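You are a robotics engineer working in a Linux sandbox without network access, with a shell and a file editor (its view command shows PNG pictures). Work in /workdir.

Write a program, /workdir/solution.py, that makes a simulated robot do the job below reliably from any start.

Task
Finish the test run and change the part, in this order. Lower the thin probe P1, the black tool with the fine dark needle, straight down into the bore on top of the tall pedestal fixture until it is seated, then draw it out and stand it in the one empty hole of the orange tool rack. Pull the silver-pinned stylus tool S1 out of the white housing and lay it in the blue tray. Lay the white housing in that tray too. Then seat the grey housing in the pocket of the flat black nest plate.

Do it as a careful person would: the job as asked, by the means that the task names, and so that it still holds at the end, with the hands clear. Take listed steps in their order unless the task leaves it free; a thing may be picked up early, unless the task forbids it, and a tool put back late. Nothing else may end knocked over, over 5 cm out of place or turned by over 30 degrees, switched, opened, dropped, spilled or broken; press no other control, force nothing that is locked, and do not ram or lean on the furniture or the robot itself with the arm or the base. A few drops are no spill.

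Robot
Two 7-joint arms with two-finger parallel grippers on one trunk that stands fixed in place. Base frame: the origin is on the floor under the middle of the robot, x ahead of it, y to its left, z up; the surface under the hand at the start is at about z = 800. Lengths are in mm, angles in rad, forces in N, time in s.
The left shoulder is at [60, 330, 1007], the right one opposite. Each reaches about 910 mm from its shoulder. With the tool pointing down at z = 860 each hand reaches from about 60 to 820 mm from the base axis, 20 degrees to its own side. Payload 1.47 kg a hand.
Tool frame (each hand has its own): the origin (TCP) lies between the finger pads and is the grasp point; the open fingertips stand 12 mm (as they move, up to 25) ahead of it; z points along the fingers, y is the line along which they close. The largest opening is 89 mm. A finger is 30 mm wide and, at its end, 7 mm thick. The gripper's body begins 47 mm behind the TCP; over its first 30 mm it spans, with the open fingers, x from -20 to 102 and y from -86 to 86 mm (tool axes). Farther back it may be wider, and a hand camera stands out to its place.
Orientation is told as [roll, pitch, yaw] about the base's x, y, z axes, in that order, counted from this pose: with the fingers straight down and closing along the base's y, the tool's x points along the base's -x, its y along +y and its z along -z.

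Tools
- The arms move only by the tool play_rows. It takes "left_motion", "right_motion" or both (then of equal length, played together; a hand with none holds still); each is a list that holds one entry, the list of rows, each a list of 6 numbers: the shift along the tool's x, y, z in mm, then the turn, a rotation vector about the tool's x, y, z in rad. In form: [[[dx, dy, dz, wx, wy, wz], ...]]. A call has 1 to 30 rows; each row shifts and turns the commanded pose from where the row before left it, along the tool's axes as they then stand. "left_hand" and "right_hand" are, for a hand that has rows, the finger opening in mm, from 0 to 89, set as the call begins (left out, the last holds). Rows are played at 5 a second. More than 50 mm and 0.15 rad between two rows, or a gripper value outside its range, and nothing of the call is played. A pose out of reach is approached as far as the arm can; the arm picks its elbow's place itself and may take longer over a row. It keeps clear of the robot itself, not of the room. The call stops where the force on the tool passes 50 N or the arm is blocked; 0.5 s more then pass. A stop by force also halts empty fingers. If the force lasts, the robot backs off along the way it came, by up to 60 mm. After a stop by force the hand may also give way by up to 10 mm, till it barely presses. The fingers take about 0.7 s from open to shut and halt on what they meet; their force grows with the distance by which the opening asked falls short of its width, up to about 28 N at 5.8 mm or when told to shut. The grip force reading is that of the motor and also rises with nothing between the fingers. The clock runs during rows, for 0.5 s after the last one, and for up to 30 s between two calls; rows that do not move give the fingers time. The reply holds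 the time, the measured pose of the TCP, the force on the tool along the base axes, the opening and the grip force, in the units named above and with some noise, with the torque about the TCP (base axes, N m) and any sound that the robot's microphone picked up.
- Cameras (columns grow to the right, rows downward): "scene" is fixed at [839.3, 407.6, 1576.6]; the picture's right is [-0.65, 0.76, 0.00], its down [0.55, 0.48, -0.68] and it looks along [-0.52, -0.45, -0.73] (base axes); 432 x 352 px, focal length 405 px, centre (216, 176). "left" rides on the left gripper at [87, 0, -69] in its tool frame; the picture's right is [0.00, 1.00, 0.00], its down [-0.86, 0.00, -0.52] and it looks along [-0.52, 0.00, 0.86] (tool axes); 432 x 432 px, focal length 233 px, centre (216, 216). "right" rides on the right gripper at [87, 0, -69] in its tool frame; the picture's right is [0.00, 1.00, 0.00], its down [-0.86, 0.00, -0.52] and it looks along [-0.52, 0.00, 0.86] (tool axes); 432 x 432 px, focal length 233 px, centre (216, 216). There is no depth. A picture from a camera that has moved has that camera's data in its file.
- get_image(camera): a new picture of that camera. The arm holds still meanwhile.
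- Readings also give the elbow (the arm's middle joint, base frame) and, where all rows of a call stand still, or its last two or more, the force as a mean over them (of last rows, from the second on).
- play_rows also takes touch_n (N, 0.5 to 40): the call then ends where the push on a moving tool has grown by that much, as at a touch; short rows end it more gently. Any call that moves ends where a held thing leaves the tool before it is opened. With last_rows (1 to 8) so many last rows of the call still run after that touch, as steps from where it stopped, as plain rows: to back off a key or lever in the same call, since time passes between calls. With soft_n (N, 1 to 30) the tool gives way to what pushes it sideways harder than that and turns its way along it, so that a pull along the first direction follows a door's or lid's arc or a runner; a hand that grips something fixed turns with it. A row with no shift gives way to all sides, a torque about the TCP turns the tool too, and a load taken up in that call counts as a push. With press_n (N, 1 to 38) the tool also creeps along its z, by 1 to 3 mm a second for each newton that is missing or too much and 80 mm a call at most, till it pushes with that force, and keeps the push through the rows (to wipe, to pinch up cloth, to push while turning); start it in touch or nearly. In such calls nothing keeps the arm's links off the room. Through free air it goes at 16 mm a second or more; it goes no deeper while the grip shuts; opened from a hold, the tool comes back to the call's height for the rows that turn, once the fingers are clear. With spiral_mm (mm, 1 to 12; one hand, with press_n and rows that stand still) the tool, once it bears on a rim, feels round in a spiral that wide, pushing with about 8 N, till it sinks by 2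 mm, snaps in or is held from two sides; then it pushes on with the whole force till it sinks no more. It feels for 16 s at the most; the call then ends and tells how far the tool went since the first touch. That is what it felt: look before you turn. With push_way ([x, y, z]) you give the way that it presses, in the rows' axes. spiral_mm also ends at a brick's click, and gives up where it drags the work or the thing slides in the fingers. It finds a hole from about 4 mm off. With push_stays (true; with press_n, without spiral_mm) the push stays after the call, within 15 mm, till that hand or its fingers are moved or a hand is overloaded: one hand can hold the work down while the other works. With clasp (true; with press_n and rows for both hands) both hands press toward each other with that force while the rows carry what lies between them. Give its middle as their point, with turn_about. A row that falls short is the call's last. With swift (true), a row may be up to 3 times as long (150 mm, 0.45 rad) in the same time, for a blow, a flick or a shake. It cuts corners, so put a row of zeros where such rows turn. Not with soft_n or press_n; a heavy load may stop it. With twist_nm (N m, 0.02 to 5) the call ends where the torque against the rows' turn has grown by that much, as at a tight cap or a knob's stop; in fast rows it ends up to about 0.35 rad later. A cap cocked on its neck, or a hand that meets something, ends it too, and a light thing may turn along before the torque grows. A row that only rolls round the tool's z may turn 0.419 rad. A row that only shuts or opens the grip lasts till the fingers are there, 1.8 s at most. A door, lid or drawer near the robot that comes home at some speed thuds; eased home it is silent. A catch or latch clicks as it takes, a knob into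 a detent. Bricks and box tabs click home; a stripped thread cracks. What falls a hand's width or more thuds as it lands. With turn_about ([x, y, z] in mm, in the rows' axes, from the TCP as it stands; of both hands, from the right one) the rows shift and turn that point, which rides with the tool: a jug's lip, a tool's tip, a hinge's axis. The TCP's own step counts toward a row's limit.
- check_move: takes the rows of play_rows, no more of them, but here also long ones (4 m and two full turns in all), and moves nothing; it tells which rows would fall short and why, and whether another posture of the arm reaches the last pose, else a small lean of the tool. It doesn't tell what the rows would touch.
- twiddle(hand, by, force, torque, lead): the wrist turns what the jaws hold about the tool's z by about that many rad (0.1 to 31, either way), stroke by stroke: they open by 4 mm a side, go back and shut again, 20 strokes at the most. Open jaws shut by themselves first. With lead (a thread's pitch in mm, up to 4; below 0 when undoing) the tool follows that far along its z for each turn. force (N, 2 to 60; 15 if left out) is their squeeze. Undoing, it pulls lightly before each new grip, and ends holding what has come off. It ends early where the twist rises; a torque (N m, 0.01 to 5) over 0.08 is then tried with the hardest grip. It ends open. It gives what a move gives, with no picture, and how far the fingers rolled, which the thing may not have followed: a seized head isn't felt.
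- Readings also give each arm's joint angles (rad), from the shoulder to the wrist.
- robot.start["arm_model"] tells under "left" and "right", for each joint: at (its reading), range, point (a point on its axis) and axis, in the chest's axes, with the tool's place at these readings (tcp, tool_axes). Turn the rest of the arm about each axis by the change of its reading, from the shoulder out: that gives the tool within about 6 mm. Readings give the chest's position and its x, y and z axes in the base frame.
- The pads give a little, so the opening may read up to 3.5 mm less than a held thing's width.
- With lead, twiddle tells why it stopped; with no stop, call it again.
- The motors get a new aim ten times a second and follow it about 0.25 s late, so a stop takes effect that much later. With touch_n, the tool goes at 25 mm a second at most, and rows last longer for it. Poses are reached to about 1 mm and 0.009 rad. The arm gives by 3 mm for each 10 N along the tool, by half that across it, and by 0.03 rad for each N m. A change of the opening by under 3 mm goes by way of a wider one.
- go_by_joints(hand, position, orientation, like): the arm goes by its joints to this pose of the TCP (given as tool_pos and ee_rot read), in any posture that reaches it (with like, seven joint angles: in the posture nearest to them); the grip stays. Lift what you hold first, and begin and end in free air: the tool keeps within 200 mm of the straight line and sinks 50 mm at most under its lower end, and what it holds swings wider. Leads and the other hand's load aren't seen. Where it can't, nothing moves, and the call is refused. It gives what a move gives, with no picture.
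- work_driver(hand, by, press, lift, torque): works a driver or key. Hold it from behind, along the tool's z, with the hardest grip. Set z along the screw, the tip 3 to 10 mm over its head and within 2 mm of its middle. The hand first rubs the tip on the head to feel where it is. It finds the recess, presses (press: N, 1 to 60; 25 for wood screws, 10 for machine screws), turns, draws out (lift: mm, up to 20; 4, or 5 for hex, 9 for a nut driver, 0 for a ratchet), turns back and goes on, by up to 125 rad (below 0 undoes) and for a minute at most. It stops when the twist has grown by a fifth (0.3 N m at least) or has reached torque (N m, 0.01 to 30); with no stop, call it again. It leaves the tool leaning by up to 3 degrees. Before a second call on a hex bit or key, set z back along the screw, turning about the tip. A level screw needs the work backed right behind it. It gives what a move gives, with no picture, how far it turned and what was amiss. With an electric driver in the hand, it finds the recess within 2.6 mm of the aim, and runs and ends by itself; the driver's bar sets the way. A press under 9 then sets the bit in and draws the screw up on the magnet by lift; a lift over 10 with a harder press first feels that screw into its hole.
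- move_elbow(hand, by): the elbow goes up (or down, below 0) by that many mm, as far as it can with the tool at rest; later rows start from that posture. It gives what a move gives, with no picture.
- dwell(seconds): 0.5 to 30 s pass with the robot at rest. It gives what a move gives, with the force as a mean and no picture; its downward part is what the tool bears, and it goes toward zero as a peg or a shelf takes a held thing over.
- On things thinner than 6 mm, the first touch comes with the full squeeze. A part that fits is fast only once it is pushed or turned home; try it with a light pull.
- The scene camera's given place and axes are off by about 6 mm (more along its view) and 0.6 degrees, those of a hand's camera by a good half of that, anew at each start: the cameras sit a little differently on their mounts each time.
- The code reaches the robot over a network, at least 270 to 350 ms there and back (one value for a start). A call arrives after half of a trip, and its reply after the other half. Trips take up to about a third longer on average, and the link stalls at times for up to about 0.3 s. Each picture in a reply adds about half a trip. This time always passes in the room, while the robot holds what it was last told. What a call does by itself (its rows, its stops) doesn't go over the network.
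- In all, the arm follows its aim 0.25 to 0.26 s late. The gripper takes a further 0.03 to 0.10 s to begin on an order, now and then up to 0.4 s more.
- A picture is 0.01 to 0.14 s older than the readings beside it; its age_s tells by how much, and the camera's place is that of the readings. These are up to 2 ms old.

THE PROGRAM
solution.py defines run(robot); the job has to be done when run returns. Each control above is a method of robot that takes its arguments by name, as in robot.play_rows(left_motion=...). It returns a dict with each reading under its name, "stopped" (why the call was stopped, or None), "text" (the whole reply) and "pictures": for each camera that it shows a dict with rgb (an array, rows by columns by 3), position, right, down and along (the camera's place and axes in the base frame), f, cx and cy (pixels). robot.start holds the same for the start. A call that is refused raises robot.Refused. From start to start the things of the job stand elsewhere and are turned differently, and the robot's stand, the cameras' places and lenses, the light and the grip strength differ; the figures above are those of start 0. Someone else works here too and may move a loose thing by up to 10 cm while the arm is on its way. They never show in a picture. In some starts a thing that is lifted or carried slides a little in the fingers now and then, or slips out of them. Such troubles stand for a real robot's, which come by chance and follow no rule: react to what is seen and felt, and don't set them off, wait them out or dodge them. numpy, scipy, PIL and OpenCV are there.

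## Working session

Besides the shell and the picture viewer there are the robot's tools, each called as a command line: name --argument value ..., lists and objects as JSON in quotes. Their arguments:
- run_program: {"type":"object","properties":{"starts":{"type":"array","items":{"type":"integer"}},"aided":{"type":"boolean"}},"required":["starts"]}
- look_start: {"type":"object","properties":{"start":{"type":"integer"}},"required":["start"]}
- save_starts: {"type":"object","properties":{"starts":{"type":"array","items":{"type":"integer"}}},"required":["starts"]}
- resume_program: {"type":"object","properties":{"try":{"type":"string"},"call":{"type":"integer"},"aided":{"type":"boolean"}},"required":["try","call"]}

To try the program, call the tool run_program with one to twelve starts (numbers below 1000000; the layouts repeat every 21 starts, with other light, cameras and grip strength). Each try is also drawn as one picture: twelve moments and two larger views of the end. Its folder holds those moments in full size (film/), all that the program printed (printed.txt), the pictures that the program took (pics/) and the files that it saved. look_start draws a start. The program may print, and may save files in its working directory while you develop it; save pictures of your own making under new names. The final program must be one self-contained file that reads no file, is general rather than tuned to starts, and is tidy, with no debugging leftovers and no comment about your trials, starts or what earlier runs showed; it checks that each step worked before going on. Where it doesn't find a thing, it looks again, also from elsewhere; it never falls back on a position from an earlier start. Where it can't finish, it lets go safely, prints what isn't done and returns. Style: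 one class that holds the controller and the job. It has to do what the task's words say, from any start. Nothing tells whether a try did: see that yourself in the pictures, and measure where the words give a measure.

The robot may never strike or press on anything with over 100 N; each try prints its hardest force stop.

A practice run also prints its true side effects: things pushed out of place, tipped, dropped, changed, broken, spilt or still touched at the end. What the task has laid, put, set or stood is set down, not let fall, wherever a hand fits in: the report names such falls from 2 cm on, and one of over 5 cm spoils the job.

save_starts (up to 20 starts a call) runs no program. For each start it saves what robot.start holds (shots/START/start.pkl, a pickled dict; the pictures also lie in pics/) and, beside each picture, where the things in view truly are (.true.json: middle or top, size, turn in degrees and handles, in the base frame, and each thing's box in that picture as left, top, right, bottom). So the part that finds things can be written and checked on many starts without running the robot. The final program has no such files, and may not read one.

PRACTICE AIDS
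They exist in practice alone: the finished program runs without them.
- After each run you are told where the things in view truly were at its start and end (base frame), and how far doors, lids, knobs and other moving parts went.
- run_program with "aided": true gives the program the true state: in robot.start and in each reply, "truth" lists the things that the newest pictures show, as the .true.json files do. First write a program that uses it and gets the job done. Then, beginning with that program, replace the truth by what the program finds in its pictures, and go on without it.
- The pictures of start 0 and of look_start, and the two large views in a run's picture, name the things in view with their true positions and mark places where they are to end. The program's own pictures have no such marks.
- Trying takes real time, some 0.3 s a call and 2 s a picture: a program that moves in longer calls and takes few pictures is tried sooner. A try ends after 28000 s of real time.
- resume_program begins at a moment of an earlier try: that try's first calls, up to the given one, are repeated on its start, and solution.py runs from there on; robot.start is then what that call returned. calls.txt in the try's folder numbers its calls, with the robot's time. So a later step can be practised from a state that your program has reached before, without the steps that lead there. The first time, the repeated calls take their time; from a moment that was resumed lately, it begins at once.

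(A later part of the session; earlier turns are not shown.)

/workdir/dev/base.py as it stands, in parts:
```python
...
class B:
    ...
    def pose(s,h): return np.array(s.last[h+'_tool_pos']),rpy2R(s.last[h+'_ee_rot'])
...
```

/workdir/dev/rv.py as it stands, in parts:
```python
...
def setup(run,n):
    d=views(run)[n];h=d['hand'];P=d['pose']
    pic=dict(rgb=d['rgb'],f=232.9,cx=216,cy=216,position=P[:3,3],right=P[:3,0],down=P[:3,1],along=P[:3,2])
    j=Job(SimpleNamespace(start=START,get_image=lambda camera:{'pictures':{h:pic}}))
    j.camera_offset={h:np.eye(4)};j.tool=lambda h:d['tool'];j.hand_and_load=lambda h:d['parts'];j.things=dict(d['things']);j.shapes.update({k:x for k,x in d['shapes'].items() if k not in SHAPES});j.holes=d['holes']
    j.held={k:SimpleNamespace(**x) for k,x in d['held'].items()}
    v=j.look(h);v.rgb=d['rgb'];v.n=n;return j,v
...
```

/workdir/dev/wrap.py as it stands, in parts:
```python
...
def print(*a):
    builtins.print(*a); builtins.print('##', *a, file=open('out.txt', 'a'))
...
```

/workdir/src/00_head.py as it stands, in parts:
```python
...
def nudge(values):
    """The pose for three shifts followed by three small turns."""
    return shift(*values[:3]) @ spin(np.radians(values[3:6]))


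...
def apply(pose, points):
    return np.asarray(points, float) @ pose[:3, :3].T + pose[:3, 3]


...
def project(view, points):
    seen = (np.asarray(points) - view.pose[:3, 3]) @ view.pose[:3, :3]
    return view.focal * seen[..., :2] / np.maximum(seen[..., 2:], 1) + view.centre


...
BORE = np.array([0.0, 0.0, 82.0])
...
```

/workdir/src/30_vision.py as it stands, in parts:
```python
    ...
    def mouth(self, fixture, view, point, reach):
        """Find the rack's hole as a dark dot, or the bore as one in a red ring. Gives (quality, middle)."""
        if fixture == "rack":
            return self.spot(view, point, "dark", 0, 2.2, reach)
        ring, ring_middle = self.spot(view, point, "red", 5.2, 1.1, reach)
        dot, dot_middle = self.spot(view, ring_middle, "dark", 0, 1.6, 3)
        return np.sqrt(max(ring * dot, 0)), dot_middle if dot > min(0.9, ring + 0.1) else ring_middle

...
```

```bash
cd /workdir && cat src/50_handle.py src/60_job.py
```

```text
    # ---- Taking and putting

    @staticmethod
    def neck_grips(hands, sides=(1, -1), leans=(0, 20, 35), rolls=(0, 18, -18)):
        """Grips on a lying tool's neck. Side 1 has the camera over the pin; the hand leans over the head."""
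        return [Grip(hand, shift(-11.5 * side, 0, fingertip(NECK) - 8) @ turn("y", side * (90 - lean))
                     @ turn("z", roll + face) @ shift(z=-16.5), 26, 0, NECK)
                for roll, lean, hand, side, face in product(rolls, leans, hands, sides, (0, 180))]

    @staticmethod
    def cone_grips(name, holds):
        """Light grips on the points of a tool's cones. A hold gives the angle between the fingers and
        the pin, and how far the points are from the pads' middle line and from their ends."""
        span = CONE_SPAN[name]
        return [Grip(hand, shift(side * x, 0, fingertip(span) - depth) @ turn("y", side * angle) @ turn("z", face),
                     span + 14, span - 2.6, span)
                for (angle, x, depth), side, hand, face in product(holds, (1, -1), HANDS, (0, 180))]

    @staticmethod
    def housing_grips(hands, leans, yaws=(90, -90)):
        """Grips on a housing's ends (yaw 90 or -90) or its sides, with the fingertips clear of the nest's rim."""
        grips = []
        for lean, hand, yaw in product(leans, hands, yaws):
            width = 62 if yaw % 180 else 40
            over = 4 + 15 * abs(np.sin(np.radians(lean)))
            grasp = shift(z=fingertip(width)) @ turn("y", -lean) @ shift(z=over) @ turn("x", 180) @ turn("z", yaw)
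            grips.append(Grip(hand, grasp, width + 14, 0, width))
        return grips

    def any_grips(self, name):
        if name in HOUSINGS:
            return self.housing_grips(HANDS, (0, 15, -15, 28, -28), (90, -90, 0, 180))
        return self.neck_grips(HANDS) + self.cone_grips(name, [(90, 0, 7), (55, -6, 7), (125, 6, 7), (155, -6, 7)])

    def grip_pose(self, name, grip):
        """The hand's pose for a grip, with the fingertips just clear of what the thing rests on."""
        pose = self.things[name] @ inv(grip.grasp)
        reach = min(lowest(hand_parts(opening), pose) for opening in (grip.opening, grip.width))
        return shift(z=np.clip(lowest(SHAPES[name], self.things[name]) + 2 - reach, 0, 7)) @ pose

    def can_reach(self, hand, pose, name, *openings):
        """Whether a hand can come down to a pose at a thing, and has not failed there twice."""
        parts = [part for opening in openings for part in hand_parts(opening)]
        if pose[2, 2] > -0.55 or lowest(parts, pose) < TABLE + 1:
            return False
        if sum(apart(pose, failed) < 5 and askew(pose, failed) < 6 for failed in self.failed_poses) > 1:
            return False
        return (all(self.clearance(parts, shift(z=height) @ pose, [name]) > 1.5 for height in (0, 20, 45))
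                and self.posture(hand, pose) is not None)

    def hover(self, hand, goal, name, opening=None):
        """Go over a goal and look at a thing there, from elsewhere if need be; False if it has moved."""
        before, over = self.things[name], self.raised(hand, shift(z=60) @ goal @ shift(x=-30))
        over = over @ shift(y=(inv(over) @ goal)[1, 3])
        if hand in self.held:
            over = goal @ shift(x=(inv(goal) @ before)[0, 3] - 42)
            lift = self.lift_needed(apply(over, fill(self.hand_and_load(hand))))
            over = self.raised(hand, shift(z=lift + 4) @ over, TABLE)
        self.travel(hand, over, opening)
        seen = self.confirm(name, self.look(hand))
        if not seen:
            self.find(name)
        if apart(before, self.things[name]) > 7 or askew(before, self.things[name]) > 8:
            return False
        if not seen:
            self.travel(hand, over, opening)
        return True

    def close_on(self, name, pose, grip):
        """Shut the fingers on a thing at this pose; they centre it and turn it square."""
        hand = grip.hand
        self.fingers(hand, grip.squeeze)
        if not -1.7 < self.state[hand + "_width"] - grip.width < (6 if grip.width <= HEAD else 1.5):
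            raise RuntimeError(f"the {name} is not in the {hand} hand")
        grasp = inv(self.tool(hand)) @ pose
        across = max(np.vstack([grasp[:3, :3].T, -grasp[:3, :3].T]), key=lambda axis: axis[1])
        grasp = shift(y=-grasp[1, 3]) @ about(grasp[:3, 3], spin(np.cross(across, (0, 1, 0)))) @ grasp
        self.things.pop(name, None)
        self.held[hand] = SimpleNamespace(name=name, grasp=grasp, squeeze=grip.squeeze, width=grip.width,
                                          makeshift=False)

    def pick(self, name, grips):
        """Take a thing by the first of these grips that fits. Gives the hand, or None if no grip fits."""
        for _ in range(4):
            lift = 40 if standing(self.where(name)) else 12
            grip = next((grip for grip in grips if self.can_reach(
                grip.hand, self.grip_pose(name, grip), name, grip.opening, grip.width)), None)
            if grip is None:
                return None
            self.failed_poses.append(self.grip_pose(name, grip))
            if self.hover(grip.hand, self.grip_pose(name, grip), name, grip.opening):
                break
        else:
            raise RuntimeError(f"the {name} is not seen from over it")
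        hand, goal = grip.hand, self.grip_pose(name, grip)
        try:
            self.line(hand, self.raised(hand, shift(z=60) @ goal, TABLE), 15)
            if not (self.line(hand, shift(z=26) @ goal, 5, touch_n=5) and self.sink(hand, goal, (4, 10, 10), step=2.5)):
                if apart(self.tool(hand), goal) > 4:
                    raise RuntimeError(f"the {hand} hand met something on its way to the {name}")
            self.settle(hand, goal)
            self.close_on(name, self.things[name], grip)
        except RuntimeError:
            self.misses += 1
            self.fingers(hand, grip.opening)
            raise
        self.failed_poses, self.misses = [], 0
        self.move_by(hand, (0, 0, lift), 4)
        return hand

    def touch_pose(self, hand, point, lean=14, swing=0):
        """The pose in which the shut fingertips bear on a point with their edge."""
        azimuth = heading(point - self.shoulder[hand]) + swing
        return shift(*point) @ turn("z", azimuth) @ turn("y", 180 - lean) @ shift(-12, 0, -fingertip(0))

    def touch_down(self, hand, goal, name):
        """Lower the shut fingertips till they feel a thing."""
        self.travel(hand, self.raised(hand, shift(z=50) @ goal), 0)
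        self.line(hand, self.raised(hand, shift(z=40) @ goal, TABLE), 12)
        leeway = 30 if name in HOUSINGS else 18
        if not self.line(hand, shift(z=leeway) @ goal, 5, touch_n=4) or self.sink(hand, goal, (leeway - 9, 4, 8, 7)):
            raise RuntimeError(f"the {name} is not felt at its height")

    def slide(self, hand, way):
        """Move the hand sideways while it presses down lightly."""
        self.move_by(hand, way, 1.2, press_n=3, push_way=(-self.tool(hand)[2, :3]).tolist())

    def drag_clear(self, name):
        """Drag a thing toward the open, or toward the middle of the tray, under the shut fingertips."""
        def room(way):
            places = [shift(*way * share) @ pose for share in (0.15, 0.5, 1)]
            gaps = [min(self.clearance(SHAPES[name], place, [name]), 60) for place in places]
            return np.sqrt(gaps).sum() - apart(places[-1], spot) / 40

        pose, spot, self.misses = self.where(name), self.clear_spot(), 0
        if standing(pose):
            self.failed_poses = []
            self.find(name)
            raise RuntimeError(f"no grip holds the standing {name}")
        top = np.append(pose[:2, 3], apply(pose, np.vstack(SHAPES[name]))[:, 2].max())
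        way = max((apply(turn("z", angle), (35, 0, 0)) for angle in range(0, 360, 15)), key=room)
        if self.ground(name, top) == TRAY_FLOOR:
            along = np.clip(apply(inv(self.things["tray"]), top)[0], -30, 30)
            way = (apply(self.things["tray"], (along, 0, 0)) - top) * (0.7, 0.7, 0)
        for lean, swing, hand in product((4, 20, 36, 52), (0, 25, -25, 55, -55, 90, -90, 135, -135), HANDS):
            goal = self.touch_pose(hand, top, lean, swing)
            if self.can_reach(hand, goal, name, 0) and self.can_reach(hand, shift(*way) @ goal, name, 0):
                break
        else:
            self.find(name)
            raise RuntimeError(f"no hand gets at the {name}")
        self.failed_poses.append(goal)
        self.lost[name] = self.things.pop(name)
        self.touch_down(hand, goal, name)
        self.slide(hand, way)
        self.move_by(hand, (0, 0, 10), 3)

    def fetch(self, name, grips):
        """Get a thing into a hand by one of these grips; if none fits or holds, move it into the open first."""
        for hand, load in self.held.items():
            if load.name == name:
                return hand
        if self.misses > 2:
            self.drag_clear(name)
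        for _ in range(5):
            hand = self.pick(name, grips)
            if hand:
                return hand
            hand = self.pick(name, self.any_grips(name))
            if hand:
                self.held[hand].makeshift = True
                self.put_aside(hand)
            else:
                self.drag_clear(name)
        raise RuntimeError(f"no grip fits the {name}")

    def release(self, hand):
        load = self.held.pop(hand)
        self.things[load.name] = self.tool(hand) @ load.grasp
        self.fingers(hand, max(load.width + 6, 26))

    def set_down(self, hand, goal):
        self.line(hand, self.raised(hand, shift(z=32) @ goal, TABLE), 8)
        if self.line(hand, shift(z=20) @ goal, 5, touch_n=4):
            self.sink(hand, goal, (8, 5, 3, 5, 8), step=1.2)
        self.release(hand)

    def put(self, hand, places, holder=None):
        """Set the held thing down at the first of these places in reach (in the holder's frame, if any)."""
        load = self.held[hand]
        for _ in range(3):
            origin = self.where(holder) if holder else np.eye(4)
            goals = [place @ inv(load.grasp) for place in places]
            goal = next((goal for goal in goals if goal[2, 2] < -0.6
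                         and self.clearance(self.hand_and_load(hand), origin @ goal, [holder, "stylus"]) > 2
                         and self.posture(hand, origin @ goal) is not None), None)
            if goal is None:
                raise RuntimeError(f"no place for the {load.name} is in reach")
            if not holder:
                self.travel(hand, shift(z=32) @ goal)
                break
            if self.hover(hand, origin @ goal, holder):
                goal = self.things[holder] @ goal
                break
        else:
            raise RuntimeError(f"the {holder} is not seen from over it")
        self.set_down(hand, goal)
        if load.name in PIN_TIP:
            pivot, pin = self.things[load.name][:3, 3], self.things[load.name][:3, 2]
            self.things[load.name] = (shift(*pivot[:2], TABLE + self.ground(load.name, pivot) + HEAD / 2)
                                      @ turn("z", heading(pin)) @ turn("y", 90))
        else:
            self.things[load.name] = goal @ load.grasp
        self.move_by(hand, (0, 0, 25), 5)

    def put_aside(self, hand):
        """Lay the held thing on a clear spot of the table."""
        spot = self.clear_spot()
        places = [spot @ turn("z", yaw) for yaw in (90, 45, 0, -45, -90, 135, -135, 180)]
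        if self.held[hand].name in PIN_TIP:
            places = [place @ shift(-20, 0, HEAD / 2 + max(2, 55 * np.sin(np.radians(dip)) - 9))
                      @ turn("y", 90 + dip) @ turn("z", face)
                      for dip, place, face in product((0, 15, -20, 40), places[:6], (0, 180))]
        self.put(hand, places)

    def turn_over(self, name):
        """Roll a housing over its long side on a clear spot, in two quarter turns."""
        first, second = self.housing_grips(["right"], (55, -35), [90])
        on_side = shift(z=20) @ turn("x", 90) @ shift(z=-HOUSING_TOP / 2)
        poses = [inv(first.grasp), on_side @ inv(first.grasp),
                 on_side @ shift(z=HOUSING_TOP) @ turn("x", 180) @ inv(second.grasp), inv(second.grasp)]
        hand = self.fetch(name, self.any_grips(name))
        spot = self.clear_spot(lambda spot: 0.3 * norm(spot[:3, 3] - self.shoulder["right"]))
        places = [spot @ turn("z", yaw) for yaw in range(0, 360, 15)]
        self.put(hand, [place for place in places
                        if all(self.can_reach("right", place @ pose, name, first.opening) for pose in poses)])
        if not self.pick(name, [first]):
            raise RuntimeError(f"the {name} cannot be turned over")
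        place = self.tool("right") @ self.held["right"].grasp
        place[2, 3] = TABLE
        self.move_by("right", (0, 0, 20), 5)
        self.set_down("right", place @ poses[1])
        self.line("right", place @ poses[2], 1.5)
        self.settle("right", place @ poses[2])
        self.close_on(name, place @ poses[2] @ second.grasp, second)
        self.move_by("right", (0, 0, 20), 5)
        self.set_down("right", place @ poses[3])
        self.things[name] = shift(*place[:3, 3]) @ turn("z", heading(place[:3, 0]))

    def face_up(self, name):
        """Turn a housing over if it has fallen on its face, so that its hole does not show."""
        view = self.overlook(self.where(name)[:3, 3], 200)
        if self.confirm(name, view) and not standing(self.where("stylus")):
            holes = [apply(self.things[name] @ turn("z", end), HOUSING_HOLE) for end in (0, 180)]
            if max(self.spot(view, hole, "dark", 0, 2, 4)[0] for hole in holes) < 0.7:
                self.turn_over(name)

    # ---- The probe

    def hand_over(self):
        """Pass the probe from the right hand, which has its neck, to the left, which takes its head."""
        offer, grasp = turn("z", -70) @ turn("y", 125), self.held["right"].grasp
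        giving = min((offer @ turn("z", face) @ inv(grasp) for face in (0, 180)), key=lambda pose: pose[2, 2])
        taking = offer @ turn("z", 180) @ inv(HEAD_GRIP.grasp)
        hands = np.vstack([apply(pose, fill(hand_parts(HALF_OPEN), 20))
                           for pose in (giving, taking, taking @ shift(z=-80))])
        spot = self.clear_spot(lambda spot: self.lift_needed(apply(spot, hands)))
        spot = shift(z=self.lift_needed(apply(spot, hands))) @ spot
        self.travel("right", spot @ giving)
        self.travel("left", spot @ taking @ shift(z=-80), HALF_OPEN, company=True)
        goal = shift(*(self.tool("right") @ grasp)[:3, 3]) @ taking
        self.held["right"].makeshift = True
        try:
            self.line("left", goal @ shift(z=-32), 15)
            self.settle("left", goal @ shift(z=-32), 1.5)
            if self.line("left", goal @ shift(z=-2), 3, touch_n=4):
                self.settle("left", goal, 1)
            self.close_on("probe", goal @ HEAD_GRIP.grasp, HEAD_GRIP)
            del self.held["right"]
        finally:
            empty = "right" if "left" in self.held else "left"
            self.fingers(empty, HALF_OPEN)
            self.line(empty, self.tool(empty) @ shift(z=-70), 12)

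    def take_standing_probe(self):
        if not self.held and standing(self.where("probe")):
            self.pick("probe", [HEAD_GRIP._replace(grasp=HEAD_GRIP.grasp @ turn("z", face), opening=opening)
                                for opening, face in product((HEAD_GRIP.opening, HEAD + 11), (0, 180))])

    def hold_probe(self):
        """Get the probe into the left hand, with its needle ahead of the fingers."""
        self.take_standing_probe()
        if "left" not in self.held:
            self.fetch("probe", self.neck_grips(["right"], sides=[1], leans=[0]))
            self.hand_over()

    def sight_needle(self, fixture, mouth):
        """Measure the needle against a hole's mouth with both cameras. Gives the mouth's place."""
        views = [self.look("left"), self.look("right")]
        qualities, middles = zip(*[self.mouth(fixture, view, mouth, 6) for view in views])
        if min(qualities) < 0.5 or norm(middles[0] - middles[1]) > 4:
            raise RuntimeError(f"the {fixture}'s hole is not seen")
        views[1].pose = shift(*(middles[0] - middles[1])) @ views[1].pose
        load, tool = self.held["left"], self.tool("left")
        load.grasp = inv(tool) @ self.needle(views, tool @ load.grasp)
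        return middles[0]

    def insert(self, fixture, facing, watching):
        """Lower the probe into a fixture's hole till it bears. The left camera faces one way and the
        right one watches from about a right angle to that. Gives the depth of the needle's tip."""
        def poised(height):
            upright = shift(*mouth) @ shift(z=height + PIN_TIP["probe"]) @ turn("z", facing + 90) @ turn("x", 180)
            return upright @ inv(self.held["left"].grasp)

        self.hold_probe()
        mouth = self.hole(fixture)
        self.travel("left", poised(32))
        view = self.look("left")
        if not self.confirm(fixture, view) and self.mouth(fixture, view, mouth, 3)[0] < 0.7:
            self.find(fixture)
            mouth = self.hole(fixture)
            self.travel("left", poised(32))
        mouth = self.hole(fixture)
        swing = watching - heading(mouth - self.shoulder["right"])
        roll = np.copysign(90, watching - facing) - swing
        self.travel("right", self.aim("right", mouth + (0, 0, 20), 185, 48, swing, roll, 15), 0, company=True)
        mouth = self.sight_needle(fixture, mouth)
        for _ in range(3):
            self.line("left", poised(11), 2.5, touch_n=3)
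            mouth = self.sight_needle(fixture, mouth)
            tip = apply(self.held["left"].grasp, (0, 0, PIN_TIP["probe"]))
            if self.sink("left", poised(0), (4, 4), tip) and self.settle("left", poised(2.5), 0.6, tip):
                self.sink("left", poised(0), (4, 4, 7, 7, 7, 7, 7), tip)
            depth = mouth[2] - apply(self.tool("left"), tip)[2]
            if depth > 5:
                break
            self.move_by("left", (0, 0, 8), 2)
        return depth

    def draw_out(self, depth):
        self.move_by("left", (0, 0, max(depth, 0) + 18), 3)

    # ---- The steps of the job

    def learn_bench(self):
        """Calibrate the hands' cameras at the pedestal, and find the things of the job."""
        views = self.survey()
        self.things = {}
        quality, pose = best((quality * self.mouth("pedestal", view, apply(pose, BORE), 8)[0], pose)
                             for quality, pose, view in self.candidates("pedestal", views))
        if quality > 0.4:
            self.things["pedestal"] = pose
        self.where("pedestal")
        for hand in reversed(HANDS):
            correction = self.calibrate(hand)
            for view in views:
                view.pose = view.pose @ correction if view.hand == hand else view.pose
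        nested = []
        for quality, pose, view in self.candidates("white housing", views):
            pose = self.fit("white housing", view, shift(z=POCKET_FLOOR) @ pose)[1]
            nested.append((quality * self.fit("nest", view, shift(z=-POCKET_FLOOR) @ pose)[0], pose))
        quality, pose = best(nested)
        if quality < 0.4:
            raise RuntimeError("the white housing is not seen in the nest plate")
        self.things.update({"white housing": pose, "nest": pose @ shift(z=-POCKET_FLOOR)})
        if not self.find_standing("stylus", "white housing"):
            raise RuntimeError("the stylus is not seen in the white housing")
        for name in ("rack", "tray", "key fixture", "grey housing", "probe"):
            for quality, pose, view in self.candidates(name, views)[:1]:
                if quality > SURE_MATCH:
                    self.note(name, pose, view)
            if name != "key fixture":
                self.where(name)

    def test_run(self):
        """Seat the probe in the bore and draw it out. A grip that has slid is renewed while it stands there."""
        self.clicked = False
        depth = self.insert("pedestal", facing=15, watching=95)
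        seated = 20 < depth < 39 and (self.clicked or depth > 31)
        if seated:
            self.read(self.robot.dwell(seconds=1))
        if seated and apart(self.held["left"].grasp, HEAD_GRIP.grasp) > 4:
            self.release("left")
            self.settle("left", self.things["probe"] @ inv(HEAD_GRIP.grasp))
            self.close_on("probe", self.things["probe"], HEAD_GRIP)
        with suppress(RuntimeError, InterruptedError):
            self.draw_out(depth)
        if not seated:
            raise RuntimeError("the probe did not go home in the bore")

    def rack_probe(self):
        """Stand the probe in the empty hole. If it has slid in by itself, it is set anew where a grip fits."""
        self.take_standing_probe()
        if not self.held and standing(self.where("probe")) and self.lies_within("probe", "rack", (85, 30)):
            return
        along = heading(self.where("rack")[:3, 0]) % 180
        depth = self.insert("rack", facing=along + 45, watching=along - 45)
        if not 24 < depth < 40:
            self.draw_out(depth)
            raise RuntimeError("the probe did not go into the rack's hole")
        self.release("left")
        self.fingers("left", HEAD_GRIP.opening)
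        self.move_by("left", (0, 0, 55), 8)
        if not any(self.stands_in("probe", "rack", self.look(hand)) for hand in HANDS):
            self.lost["probe"] = self.things.pop("probe")
            raise RuntimeError("the probe is not seen standing in the rack")

    def lies_within(self, name, holder, half_size):
        corners = apply(inv(self.where(holder)) @ self.where(name), np.vstack(SHAPES[name]))
        return (np.abs(corners[:, :2]) < half_size).all()

    def seen_in_tray(self, name):
        view = self.overlook(self.where(name)[:3, 3], 200)
        for thing in (name, "tray"):
            if not self.confirm(thing, view):
                self.find(thing)
        return self.lies_within(name, "tray", (82, 32))

    def lay_stylus(self):
        if not self.held and standing(self.where("stylus")):
            self.pick("stylus", self.cone_grips("stylus", [(50, -6, 11)]))
        hand = self.fetch("stylus", self.neck_grips(["right"]))
        self.put(hand, [turn("z", end) @ shift(-64, 0, TRAY_FLOOR + HEAD / 2 + dip / 4) @ turn("y", 90 + dip)
                        @ turn("z", face) for dip in ([15] if self.held[hand].squeeze else [0])
                        for end, face in product((0, 180), repeat=2)], "tray")
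        if not self.seen_in_tray("stylus"):
            raise RuntimeError("the stylus does not lie in the tray")

    def lay_white_housing(self):
        grips = self.housing_grips(["right"], (8, 16, 25))
        if not (self.held or self.pick("white housing", grips)) and self.seen_in_tray("white housing"):
            return
        hand = self.fetch("white housing", grips)
        free_end = -np.sign((inv(self.where("tray")) @ self.where("stylus"))[0, 3])
        self.put(hand, [shift(37 * free_end, 0, TRAY_FLOOR) @ turn("z", yaw) for yaw in (0, 180)], "tray")
        if not self.seen_in_tray("white housing"):
            raise RuntimeError("the white housing does not lie in the tray")

    def keep_stylus(self):
        """Lay the stylus again if the white housing has pushed it out of the tray."""
        if self.held or not self.seen_in_tray("stylus"):
            self.lay_stylus()

    def press_home(self):
        """Press the grey housing with the shut fingers' edge, and slide it till its height says it is down."""
        def fingers_on(name):
            return self.touch_pose("right", np.append(self.things[name][:2, 3], level))

        def seated():
            return abs(lowest(hand_parts(0), self.tool("right")) - level) < 0.45

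        level = TABLE + POCKET_FLOOR + HOUSING_DECK
        self.hover("right", fingers_on("nest"), "grey housing", 0)
        if not self.lies_within("grey housing", "nest", POCKET + 10):
            raise RuntimeError("the grey housing is not over the pocket")
        goal = fingers_on("grey housing")
        self.touch_down("right", goal, "grey housing")
        homeward = (self.things["nest"] - self.things["grey housing"])[:3, 3] * (1, 1, 0)
        sweeps = [length * self.things["nest"][:3, axis] for axis in (1, 0, 1, 0) for length in (5, -10, 5)]
        for way in [homeward] + sweeps:
            if not seated():
                self.slide("right", way)
        home = seated()
        self.move_by("right", (0, 0, 10), 3)
        self.line("right", self.raised("right", goal @ shift(x=-30)), 20)
        if not home:
            self.lost["grey housing"] = self.things.pop("grey housing")
            raise RuntimeError("the grey housing does not go down into the pocket")

    def seat_grey_housing(self):
        pockets = [shift(z=POCKET_FLOOR) @ turn("z", yaw) for yaw in (0, 180)]
        grips = [grip for pocket, grip in product(pockets, self.housing_grips(["right"], (8, 16, 25)))
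                 if self.stretch("right", self.where("nest") @ pocket @ inv(grip.grasp)) < 622]
        self.put(self.fetch("grey housing", grips), pockets, "nest")
        self.press_home()
        if not self.confirm("grey housing", self.look("right")):
            self.find("grey housing")
        if not self.lies_within("grey housing", "nest", POCKET + 8):
            raise RuntimeError("the grey housing is not in the pocket")

    def attempt(self, title, step):
        """Try a step again and again; every third time it begins afresh, with empty hands."""
        for count in range(ATTEMPTS):
            try:
                for hand, load in list(self.held.items()):
                    if load.makeshift or (count and count % 3 == 0):
                        self.put_aside(hand)
                for name in sorted(set(self.lost) - set(PIN_TIP)):
                    self.find(name)
                    if name in HOUSINGS:
                        self.face_up(name)
                step()
                return True
            except Exception as trouble:
                print(f"While {title}: {trouble}")
        return False

    def run(self):
        steps = [("finding the things on the bench", self.learn_bench),
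                 ("seating probe P1 in the pedestal's bore", self.test_run),
                 ("standing P1 in the rack", self.rack_probe),
                 ("laying stylus S1 in the tray", self.lay_stylus),
                 ("laying the white housing in the tray", self.lay_white_housing),
                 ("making sure that S1 still lies in the tray", self.keep_stylus),
                 ("seating the grey housing in the nest plate", self.seat_grey_housing)]
        while steps and self.attempt(*steps[0]):
            del steps[0]
        for hand in HANDS:
            with suppress(Exception):
                if hand in self.held:
                    self.put_aside(hand)
            with suppress(Exception):
                self.park(hand)
        print("Not done: " + "; ".join(title for title, _ in steps) if steps else "The job is done.")


def run(robot):
    Job(robot).run()
```

```bash
cd /workdir && cat dev/wrap.py && cat dev/t18.py && cat dev/rv.py && cat dev/s.sh dev/ctx.sh dev/ed.py && ls runs | tail -30
```

```text
# ---------------- development wrapper ----------------
import builtins, pickle, time, traceback
np.set_printoptions(suppress=True, precision=2, linewidth=200)
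def print(*a):
    builtins.print(*a); builtins.print('##', *a, file=open('out.txt', 'a'))
def _f(v):
    if isinstance(v, np.ndarray) and v.shape == (4, 4):
        return '<%.1f %.1f %.1f|x%.1f z%.0f t%.1f>' % (*v[:3, 3], heading(v[:3, 0]), heading(v[:3, 2]), np.degrees(np.arccos(np.clip(-v[2, 2], -1, 1))))
    if isinstance(v, np.ndarray): return str(v.round(1))
    if isinstance(v, SimpleNamespace): return 'view%d' % getattr(v, 'n', -1)
    if isinstance(v, (float, np.floating)): return '%.2f' % v
    if isinstance(v, (list, tuple)): return '[' + ' '.join(_f(x) for x in v[:5 if isinstance(v, tuple) else 2]) + ']'
    return str(v)[:60]
_seen = {}; _TRACK = {'thin probe tool': 'probe', 'stylus tool': 'stylus', 'reader housing': 'x'}
_depth = [0]; _views = []
def _log(*a): builtins.print(' ' * _depth[0], *a, file=open('out.txt', 'a'))
def _wrap(name, enter):
    f = getattr(Job, name)
    def g(self, *a, **k):
        head = '%s(%s)' % (name, ' '.join(_f(x) for x in a if not (isinstance(x, list) and x and isinstance(x[0], (Grip, np.ndarray)))))
        if enter: _log('%.0f' % self.state['time'], head)
        _depth[0] += 1
        try: r = f(self, *a, **k)
        except Exception as e:
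            _depth[0] -= 1
            if not getattr(e, 'told', 0): _log('!', name, str(e)[:150], 'w', self.state['right_width'], self.state['left_width'])
            e.told = 1
            raise
        _depth[0] -= 1
        extra = ''
        if name == 'insert': extra = 'click %s' % self.clicked
        if name == 'move_by':
            if 'press_n' not in k: return r
            extra = 'low %.2f' % lowest(hand_parts(0), self.tool(a[0]))
        if name == 'sink':
            pt = a[3] if len(a) > 3 else (0, 0, 0); head = 'sink'; extra = 'err %s F %s low %.2f' % (_f(apply(self.tool(a[0]), pt) - apply(a[1], pt)), self.state[a[0] + '_contact_force'], lowest(self.hand_and_load(a[0]), self.tool(a[0])))
        if name in ('line', 'settle'):
            head = name
            if r and (name == 'line' and apart(self.tool(a[0]), a[1]) < 5): return r
            extra = 'err %s %.1f F %s' % (_f((self.tool(a[0]) - a[1])[:3, 3]), askew(self.tool(a[0]), a[1]), self.state[a[0] + '_contact_force'])
        if name in ('glide', 'swing') and r: return r
        if name == 'close_on': h = a[2].hand; extra = 'w %s f %s G %s' % (self.state[h + '_width'], self.state[h + '_finger_force'], _f(self.held[h].grasp)); head = 'close_on(%s %s %s)' % (a[0], h, _f(self.tool(h)))
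        if name == 'sight_needle': extra = 'G ' + _f(self.held['left'].grasp) + ' tip ' + _f(apply(self.tool('left') @ self.held['left'].grasp, (0, 0, 55)) - r)
        if name in ('confirm', 'stands_in'): extra = _f(self._q) + ' ' + _f(self.things.get(a[0]))
        if not enter or r is not None: _log('%.0f' % self.state['time'], head if not enter else name, '->', _f(r), extra)
        return r
    setattr(Job, name, g)
for _n in 'drag_clear find pick put put_aside hand_over insert learn_bench test_run rack_probe lay_stylus lay_white_housing seat_grey_housing press_home survey'.split(): _wrap(_n, True)
for _n in 'confirm stands_in candidates close_on sight_needle calibrate line move_by sink settle glide swing'.split(): _wrap(_n, False)
_look, _fit = Job.look, Job.fit
def look(self, hand):
    box_ = {}; robot = self.robot
    self.robot = SimpleNamespace(get_image=lambda camera: box_.setdefault('r', robot.get_image(camera=camera)))
    try: v = _look(self, hand)
    finally: self.robot = robot
    v.n = len(_views); self._q = 0.0
    for t in box_['r'].get('truth') or []:
        c = np.array(t.get('centre', (0, 0, 0)), float)
        k = t['name'] + str(t.get('size'))[:0]
        if k in _TRACK and not any(norm(c - o) < 3 for o in _seen.setdefault(k, [])) and not self.held:
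            _seen[k].append(c)
            if self.state['time'] > 100: _log('   TRUE', k, c, [b for a, b in t.items() if a not in ('box', 'size', 'handles', 'name', 'centre')])
    _views.append(dict(hand=hand, rgb=box_['r']['pictures'][hand]['rgb'], pose=v.pose, tool=self.tool(hand), parts=self.hand_and_load(hand), things=dict(self.things), shapes=dict(self.shapes), holes=dict(self.holes),
                       held={h: dict(vars(l)) for h, l in self.held.items()}, time=self.state['time'], truth=box_['r'].get('truth')))
    return v
def fit(self, *a, **k):
    r = _fit(self, *a, **k); self._q = max(self._q, r[0]); return r
Job.look, Job.fit = look, fit
def run(robot):
    t = time.time(); c = time.process_time()
    try: Job(robot).run()
    except Exception: print(traceback.format_exc())
    finally: pickle.dump(_views, open('views.pkl', 'wb')); _log('real %.0f cpu %.0f views %d' % (time.time() - t, time.process_time() - c, len(_views)))
from rv import *
import re,json
for run in ['040_start112','038_start112']+[os.path.basename(p) for p in sorted(glob.glob('/workdir/runs/035_*'))][:9]:
    S=[];bore=None
    for n in range(10,16):
        j,v=setup(run,n)
        if bore is None: bore=apply(j.things['pedestal'],BORE)
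        q,m=j.mouth('pedestal',v,bore,22); S.append((v,project(v,m)))
    o=[]
    for sf in (1e-6,.02):
        def misfit(x):
            e=[(project(v,apply(v.pose@inv(v.pose@nudge(x[3:9])),x[:3]))-v.centre)*(1+x[9])+v.centre-p for v,p in S]
            return np.r_[np.ravel(e)/.15,(x[2]-882)/.5,x[3:6]/3,x[6:9]/.35,x[9]/sf]
        f=least_squares(misfit,np.r_[bore,np.zeros(7)]); o.append('cost %.1f %s f%+.1f%%'%(f.cost,f.x[3:6].round(1),100*f.x[9]))
    print(run[4:],json.load(open(f'/workdir/runs/{run}/pics/000_right.json'))['f'],*o)
import sys,glob,pickle,time,os
sys.path.insert(0,'/workdir/dev')
exec(''.join(open(f).read() for f in sorted(glob.glob('/workdir/src/*.py'))))
np.set_printoptions(suppress=True,precision=2,linewidth=220)
def sheet(ims,cols,out='/workdir/dev/v.png'):
    h=max(i.shape[0] for i in ims);w=max(i.shape[1] for i in ims)
    M=np.zeros((h*((len(ims)+cols-1)//cols),w*min(cols,len(ims)),3),np.uint8)
    for k,i in enumerate(ims):
        if i.ndim==2: i=np.dstack([i]*3)
        M[h*(k//cols):h*(k//cols)+i.shape[0],w*(k%cols):w*(k%cols)+i.shape[1]]=i
    cv2.imwrite(out,M[...,::-1])
def lab(im,t):
    im=np.ascontiguousarray(im).copy();cv2.putText(im,t,(2,12),0,.42,(255,255,0),1);return im
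START=pickle.load(open('/workdir/shots/0/start.pkl','rb'))
_c={}
def views(run):
    if run not in _c: _c.clear();_c[run]=pickle.load(open(f'/workdir/runs/{run}/views.pkl','rb'))
    return _c[run]
def setup(run,n):
    d=views(run)[n];h=d['hand'];P=d['pose']
    pic=dict(rgb=d['rgb'],f=232.9,cx=216,cy=216,position=P[:3,3],right=P[:3,0],down=P[:3,1],along=P[:3,2])
    j=Job(SimpleNamespace(start=START,get_image=lambda camera:{'pictures':{h:pic}}))
    j.camera_offset={h:np.eye(4)};j.tool=lambda h:d['tool'];j.hand_and_load=lambda h:d['parts'];j.things=dict(d['things']);j.shapes.update({k:x for k,x in d['shapes'].items() if k not in SHAPES});j.holes=d['holes']
    j.held={k:SimpleNamespace(**x) for k,x in d['held'].items()}
    v=j.look(h);v.rgb=d['rgb'];v.n=n;return j,v
def draw(v,items,scale=1,crop=None,gamma=1):
    im=cv2.resize((255*(v.rgb/255)**gamma).astype(np.uint8),None,fx=scale,fy=scale,interpolation=cv2.INTER_CUBIC)
    for n,p in items:
        for u in project(v,apply(p,outline(v,LOOKS[n][0],p)[0])): cv2.circle(im,tuple(int(a) for a in ((u+.5)*scale)),0,(255,0,0))
    if crop:
        c=((project(v,apply(items[0][1],np.vstack(LOOKS[items[0][0]][0])).mean(0))+.5)*scale).astype(int);im=cv2.getRectSubPix(im,(crop,crop),(float(c[0]),float(c[1])))
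    return lab(im,str(v.n))
def F(v): return '<%.1f %.1f %.1f|x%.1f z%.0f t%.1f>' % (*v[:3, 3], heading(v[:3, 0]), heading(v[:3, 2]), np.degrees(np.arccos(np.clip(-v[2, 2], -1, 1))))
if __name__=='__main__':
    sheet([lab(views(a.split(':')[0])[int(n)]['rgb'],a.split(':')[0]+' '+n) for a in sys.argv[1:] for n in a.split(':')[1].split(',')],4)
#!/bin/sh
cd /workdir/runs; n=${1:-$(ls | tail -1 | cut -c1-3)}
for d in ${n}_*; do echo "== $d $(tail -1 $d/out.txt 2>/dev/null)"; cut -c1-170 $d/printed.txt | uniq -c; done
#!/bin/sh
# context before each trouble other than a slip
grep -v "settle -> True\|test_run()\|insert(ped\|rack_probe()\|insert(rack\|^##" /workdir/runs/$1/out.txt | grep -B${2:-6} -A${3:-2} -P "^ *! (?!.*slipped)" | sed 's/^ *//' | cut -c1-175
import glob
def sub(*x):
    a,b=x[-2:]
    fs=[f for f in sorted(glob.glob('/workdir/src/*.py')) for _ in range(open(f).read().count(a))]
    if len(fs)!=1: print('FAILED',len(fs),a[:80]);return
    s=open(fs[0]).read();open(fs[0],'w').write(s.replace(a,b))
035_start107
035_start108
035_start109
035_start110
035_start111
036_start107
037_start112
037_start113
037_start114
037_start115
037_start116
037_start117
037_start118
037_start119
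037_start120
037_start53210
037_start7001
037_start880042
038_start112
038_start113
039_start1
039_start112
039_start113
039_start2
039_start4
039_start5
040_start1
040_start112
040_start2
040_start4
```

```bash
cd /workdir/dev && python t18.py
```

```text
start112 232.9 cost 18.7 [  0.1  -3.6 -10. ] f-0.0% cost 14.4 [-0.  -4.2 -3.1] f-3.5%
start112 232.9 cost 16.2 [  0.2  -3.6 -10.1] f-0.0% cost 12.1 [ 0.2 -4.2 -3.4] f-3.4%
start100 232.9 cost 2.3 [-0.3  3.   1.4] f+0.0% cost 2.2 [-0.3  3.1  0.6] f+0.5%
start101 232.9 cost 6.2 [ 0.5 -2.5 -9.2] f-0.0% cost 3.3 [ 0.5 -3.  -3.6] f-2.8%
start102 232.9 cost 5.3 [ 1.3 -0.8 -1.2] f-0.0% cost 5.2 [ 1.3 -0.9 -0.3] f-0.5%
start103 232.9 cost 2.3 [ 0.8 -1.  -1.1] f-0.0% cost 2.3 [ 0.8 -1.1 -0.1] f-0.5%
start104 232.9 cost 4.6 [ 1.3 -2.6 -4.6] f-0.0% cost 3.8 [ 1.3 -2.8 -1.7] f-1.5%
start105 232.9 cost 3.2 [ 0.5  1.9 -0.1] f+0.0% cost 3.2 [ 0.5  1.9 -0.4] f+0.1%
start106 232.9 cost 11.0 [ 2.4  5.  -0.9] f-0.0% cost 10.9 [2.3 4.9 0.1] f-0.5%
start107 232.9 cost 8.9 [ 3.6 -1.4 -1.6] f-0.0% cost 8.4 [ 3.6 -1.6  0.6] f-1.1%
start108 232.9 cost 3.8 [-0.9  2.  -5.3] f-0.0% cost 3.0 [-0.9  1.8 -2.4] f-1.5%
```

```bash
cd /workdir && cat > dev/t19.py <<'E'
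from rv import *
import re,json
for run in ['040_start112']+[os.path.basename(p) for p in sorted(glob.glob('/workdir/runs/035_*'))][:12]:
  for rng in (range(4,10),range(10,16)):
    S=[];bore=None
    for n in rng:
        j,v=setup(run,n)
        if bore is None: bore=apply(j.things['pedestal'],BORE)
        q,m=j.mouth('pedestal',v,bore,22); S.append((v,project(v,m)))
    o=[]
    for sf,sk,sc in ((.02,1e-6,1e-6),(.02,.03,1e-6),(.02,1e-6,2)):
        def misfit(x):
            e=[]
            for v,p in S:
                u=(project(v,apply(v.pose@inv(v.pose@nudge(x[3:9])),x[:3]))-v.centre)
                e.append(u*(1+x[9]+x[10]*(u@u)/233**2)+v.centre+x[11:13]-p)
            return np.r_[np.ravel(e)/.15,(x[2]-882)/.5,x[3:6]/3,x[6:9]/.35,x[9]/sf,x[10]/sk,x[11:13]/sc]
        f=least_squares(misfit,np.r_[bore,np.zeros(10)],x_scale=np.r_[np.ones(9),sf,sk,sc,sc]); o.append('| c %.1f px %.2f %s f%+.1f k%+.1f c%s'%(f.cost,np.std(f.fun[:12])*.15,f.x[3:9].round(1) if sk<1e-3 and sc<1e-3 else '',100*f.x[9],100*f.x[10],f.x[11:13].round(1)))
    print(run[4:],v.hand[0],*o)
E
cd dev && python t19.py
```

```text
start112 l | c 3.3 px 0.07 [-0.9 -1.2 -1.4  0.  -0.1 -0.1] f-1.3 k-0.0 c[ 0. -0.] | c 3.1 px 0.07  f-1.0 k-0.5 c[ 0. -0.] | c 3.3 px 0.07  f-1.3 k-0.0 c[ 0.3 -0.2]
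start112 r | c 14.4 px 0.13 [-0.  -4.2 -3.1  0.  -0.1  0.1] f-3.5 k-0.0 c[-0. -0.] | c 13.3 px 0.13  f-2.8 k-1.5 c[ 0. -0.] | c 14.0 px 0.12  f-3.5 k-0.0 c[-0.1 -1.3]
start100 l | c 11.9 px 0.19 [ 0.8 -0.1 -3.4 -0.6  0.   0. ] f-1.3 k+0.0 c[0. 0.] | c 6.0 px 0.11  f-2.7 k+3.0 c[ 0. -0.] | c 11.8 px 0.19  f-1.3 k+0.0 c[0.6 0.3]
start100 r | c 2.2 px 0.07 [-0.3  3.1  0.6 -0.2 -0.  -0. ] f+0.5 k-0.0 c[-0. -0.] | c 2.2 px 0.07  f+0.5 k-0.1 c[-0. -0.] | c 2.0 px 0.07  f+0.5 k-0.0 c[-0.6 -0.7]
start101 l | c 4.5 px 0.09 [ 0.9  0.1 -3.1 -0.  -0.3  0.2] f-2.4 k+0.0 c[-0.  0.] | c 4.0 px 0.07  f-2.8 k+0.9 c[-0.  0.] | c 4.3 px 0.09  f-2.4 k+0.0 c[-0.6  0.7]
start101 r | c 3.3 px 0.06 [ 0.5 -3.  -3.6 -0.1 -0.2 -0.1] f-2.8 k+0.0 c[0. 0.] | c 3.1 px 0.04  f-3.2 k+0.6 c[ 0. -0.] | c 3.3 px 0.06  f-2.8 k+0.0 c[0.1 0. ]
start102 l | c 2.7 px 0.08 [-0.5  1.2  1.3  0.1  0.2 -0.1] f+0.4 k-0.0 c[ 0. -0.] | c 1.5 px 0.04  f+1.1 k-1.4 c[ 0. -0.] | c 2.5 px 0.07  f+0.5 k-0.0 c[ 0.2 -0.8]
start102 r | c 5.2 px 0.10 [ 1.3 -0.9 -0.3  0.1  0.6  0.3] f-0.5 k-0.0 c[-0.  0.] | c 5.1 px 0.10  f-0.3 k-0.4 c[-0.  0.] | c 5.1 px 0.10  f-0.5 k-0.0 c[-0.8  0. ]
start103 l | c 5.5 px 0.11 [ 0.6 -2.5  1.7  0.1 -0.1  0.1] f+2.0 k+0.0 c[0. 0.] | c 4.8 px 0.10  f+1.5 k+1.0 c[0. 0.] | c 5.0 px 0.10  f+1.9 k+0.0 c[0.8 1.4]
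start103 r | c 2.3 px 0.07 [ 0.8 -1.1 -0.1  0.   0.   0.4] f-0.5 k-0.0 c[-0. -0.] | c 1.7 px 0.05  f-0.0 k-0.9 c[-0. -0.] | c 2.1 px 0.06  f-0.5 k-0.0 c[-0.6 -0.6]
start104 l | c 6.7 px 0.11 [ 1.6  1.1 -0.5  0.4 -0.7  0.2] f-0.6 k+0.0 c[-0.  0.] | c 6.5 px 0.10  f-0.9 k+0.6 c[-0.  0.] | c 5.5 px 0.08  f-0.7 k+0.0 c[-0.1  2.2]
start104 r | c 3.8 px 0.09 [ 1.3 -2.8 -1.7 -0.2 -0.3 -0.1] f-1.5 k-0.0 c[-0. -0.] | c 3.8 px 0.09  f-1.4 k-0.3 c[-0. -0.] | c 3.6 px 0.08  f-1.5 k-0.0 c[-0.1 -0.9]
start105 l | c 6.3 px 0.13 [-0.3 -2.2 -1.2  0.3 -0.   0.3] f-0.5 k+0.0 c[0. 0.] | c 5.9 px 0.12  f-1.0 k+0.9 c[0. 0.] | c 5.3 px 0.11  f-0.7 k+0.0 c[0.5 2.1]
start105 r | c 3.2 px 0.09 [ 0.5  1.9 -0.4 -0.   0.2  0.1] f+0.1 k+0.0 c[0. 0.] | c 2.4 px 0.06  f-0.4 k+1.1 c[0. 0.] | c 3.0 px 0.08  f+0.1 k+0.0 c[0.3 0.9]
start106 l | c 3.7 px 0.07 [-1.5  1.3 -1.2  0.1 -0.1 -0.1] f-0.9 k+0.0 c[0. 0.] | c 3.7 px 0.06  f-0.9 k+0.1 c[0. 0.] | c 3.5 px 0.06  f-0.9 k+0.0 c[0.8 0.5]
start106 r | c 10.9 px 0.18 [ 2.3  4.9  0.1  0.2 -0.3  0.3] f-0.5 k-0.0 c[-0. -0.] | c 10.6 px 0.18  f-0.2 k-0.7 c[-0.  0.] | c 10.7 px 0.17  f-0.5 k-0.0 c[-1.2 -0.1]
start107 l | c 3.6 px 0.08 [ 0.7 -3.  -2.7 -0.2 -0.3  0. ] f-1.9 k+0.0 c[ 0. -0.] | c 3.4 px 0.07  f-2.2 k+0.6 c[ 0. -0.] | c 3.6 px 0.07  f-1.9 k+0.0 c[ 0.2 -0.2]
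start107 r | c 8.4 px 0.15 [ 3.6 -1.6  0.6  0.4 -0.  -0.4] f-1.1 k-0.0 c[-0. -0.] | c 2.8 px 0.05  f+0.4 k-3.2 c[-0.  0.] | c 8.1 px 0.14  f-1.1 k-0.0 c[-0.9 -0.8]
start108 l | c 3.7 px 0.09 [ 2.2 -0.4 -2.3  0.1  0.2 -0. ] f-1.3 k+0.0 c[-0.  0.] | c 2.9 px 0.06  f-1.9 k+1.2 c[-0.  0.] | c 3.1 px 0.07  f-1.4 k+0.0 c[-0.4  1.6]
start108 r | c 3.0 px 0.08 [-0.9  1.8 -2.4 -0.1 -0.3 -0.1] f-1.5 k+0.0 c[0. 0.] | c 2.5 px 0.05  f-1.9 k+0.9 c[0. 0.] | c 2.9 px 0.07  f-1.5 k+0.0 c[0.7 0.4]
start109 l | c 5.4 px 0.10 [-1.9 -1.6 -3.3 -0.2  0.   0.3] f-2.9 k-0.0 c[-0. -0.] | c 5.3 px 0.10  f-2.6 k-0.6 c[-0. -0.] | c 5.0 px 0.08  f-2.8 k-0.0 c[-0.2 -1.4]
start109 r | c 4.8 px 0.10 [-3.2  0.4  0.2 -0.3 -0.1 -0.2] f+0.6 k+0.0 c[ 0. -0.] | c 4.7 px 0.10  f+0.5 k+0.3 c[ 0. -0.] | c 4.5 px 0.10  f+0.7 k+0.0 c[ 0.6 -0.7]
start110 l | c 5.2 px 0.08 [ 0.3 -4.6 -1.4 -0.  -0.2  0.4] f-0.5 k+0.0 c[-0.  0.] | c 4.2 px 0.05  f-1.2 k+1.5 c[-0.  0.] | c 5.0 px 0.08  f-0.6 k+0.0 c[-0.1  1.1]
start110 r | c 1.9 px 0.05 [-0.5 -0.4 -2.6  0.   0.2 -0.1] f-2.1 k+0.0 c[0. 0.] | c 1.9 px 0.05  f-2.2 k+0.2 c[0. 0.] | c 1.9 px 0.05  f-2.1 k+0.0 c[0.2 0.1]
start111 l | c 8.3 px 0.14 [-2.4  0.1  0.8 -0.3 -0.3  0.5] f+0.9 k-0.0 c[ 0. -0.] | c 8.3 px 0.14  f+1.0 k-0.0 c[ 0. -0.] | c 7.8 px 0.14  f+1.0 k+0.0 c[ 1.3 -0.9]
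start111 r | c 9.5 px 0.14 [-5.  -1.1  1.8 -0.1  0.2 -0.1] f+1.8 k+0.0 c[-0. -0.] | c 9.4 px 0.14  f+1.7 k+0.3 c[-0. -0.] | c 9.5 px 0.14  f+1.8 k+0.0 c[-0.3 -0.1]
```

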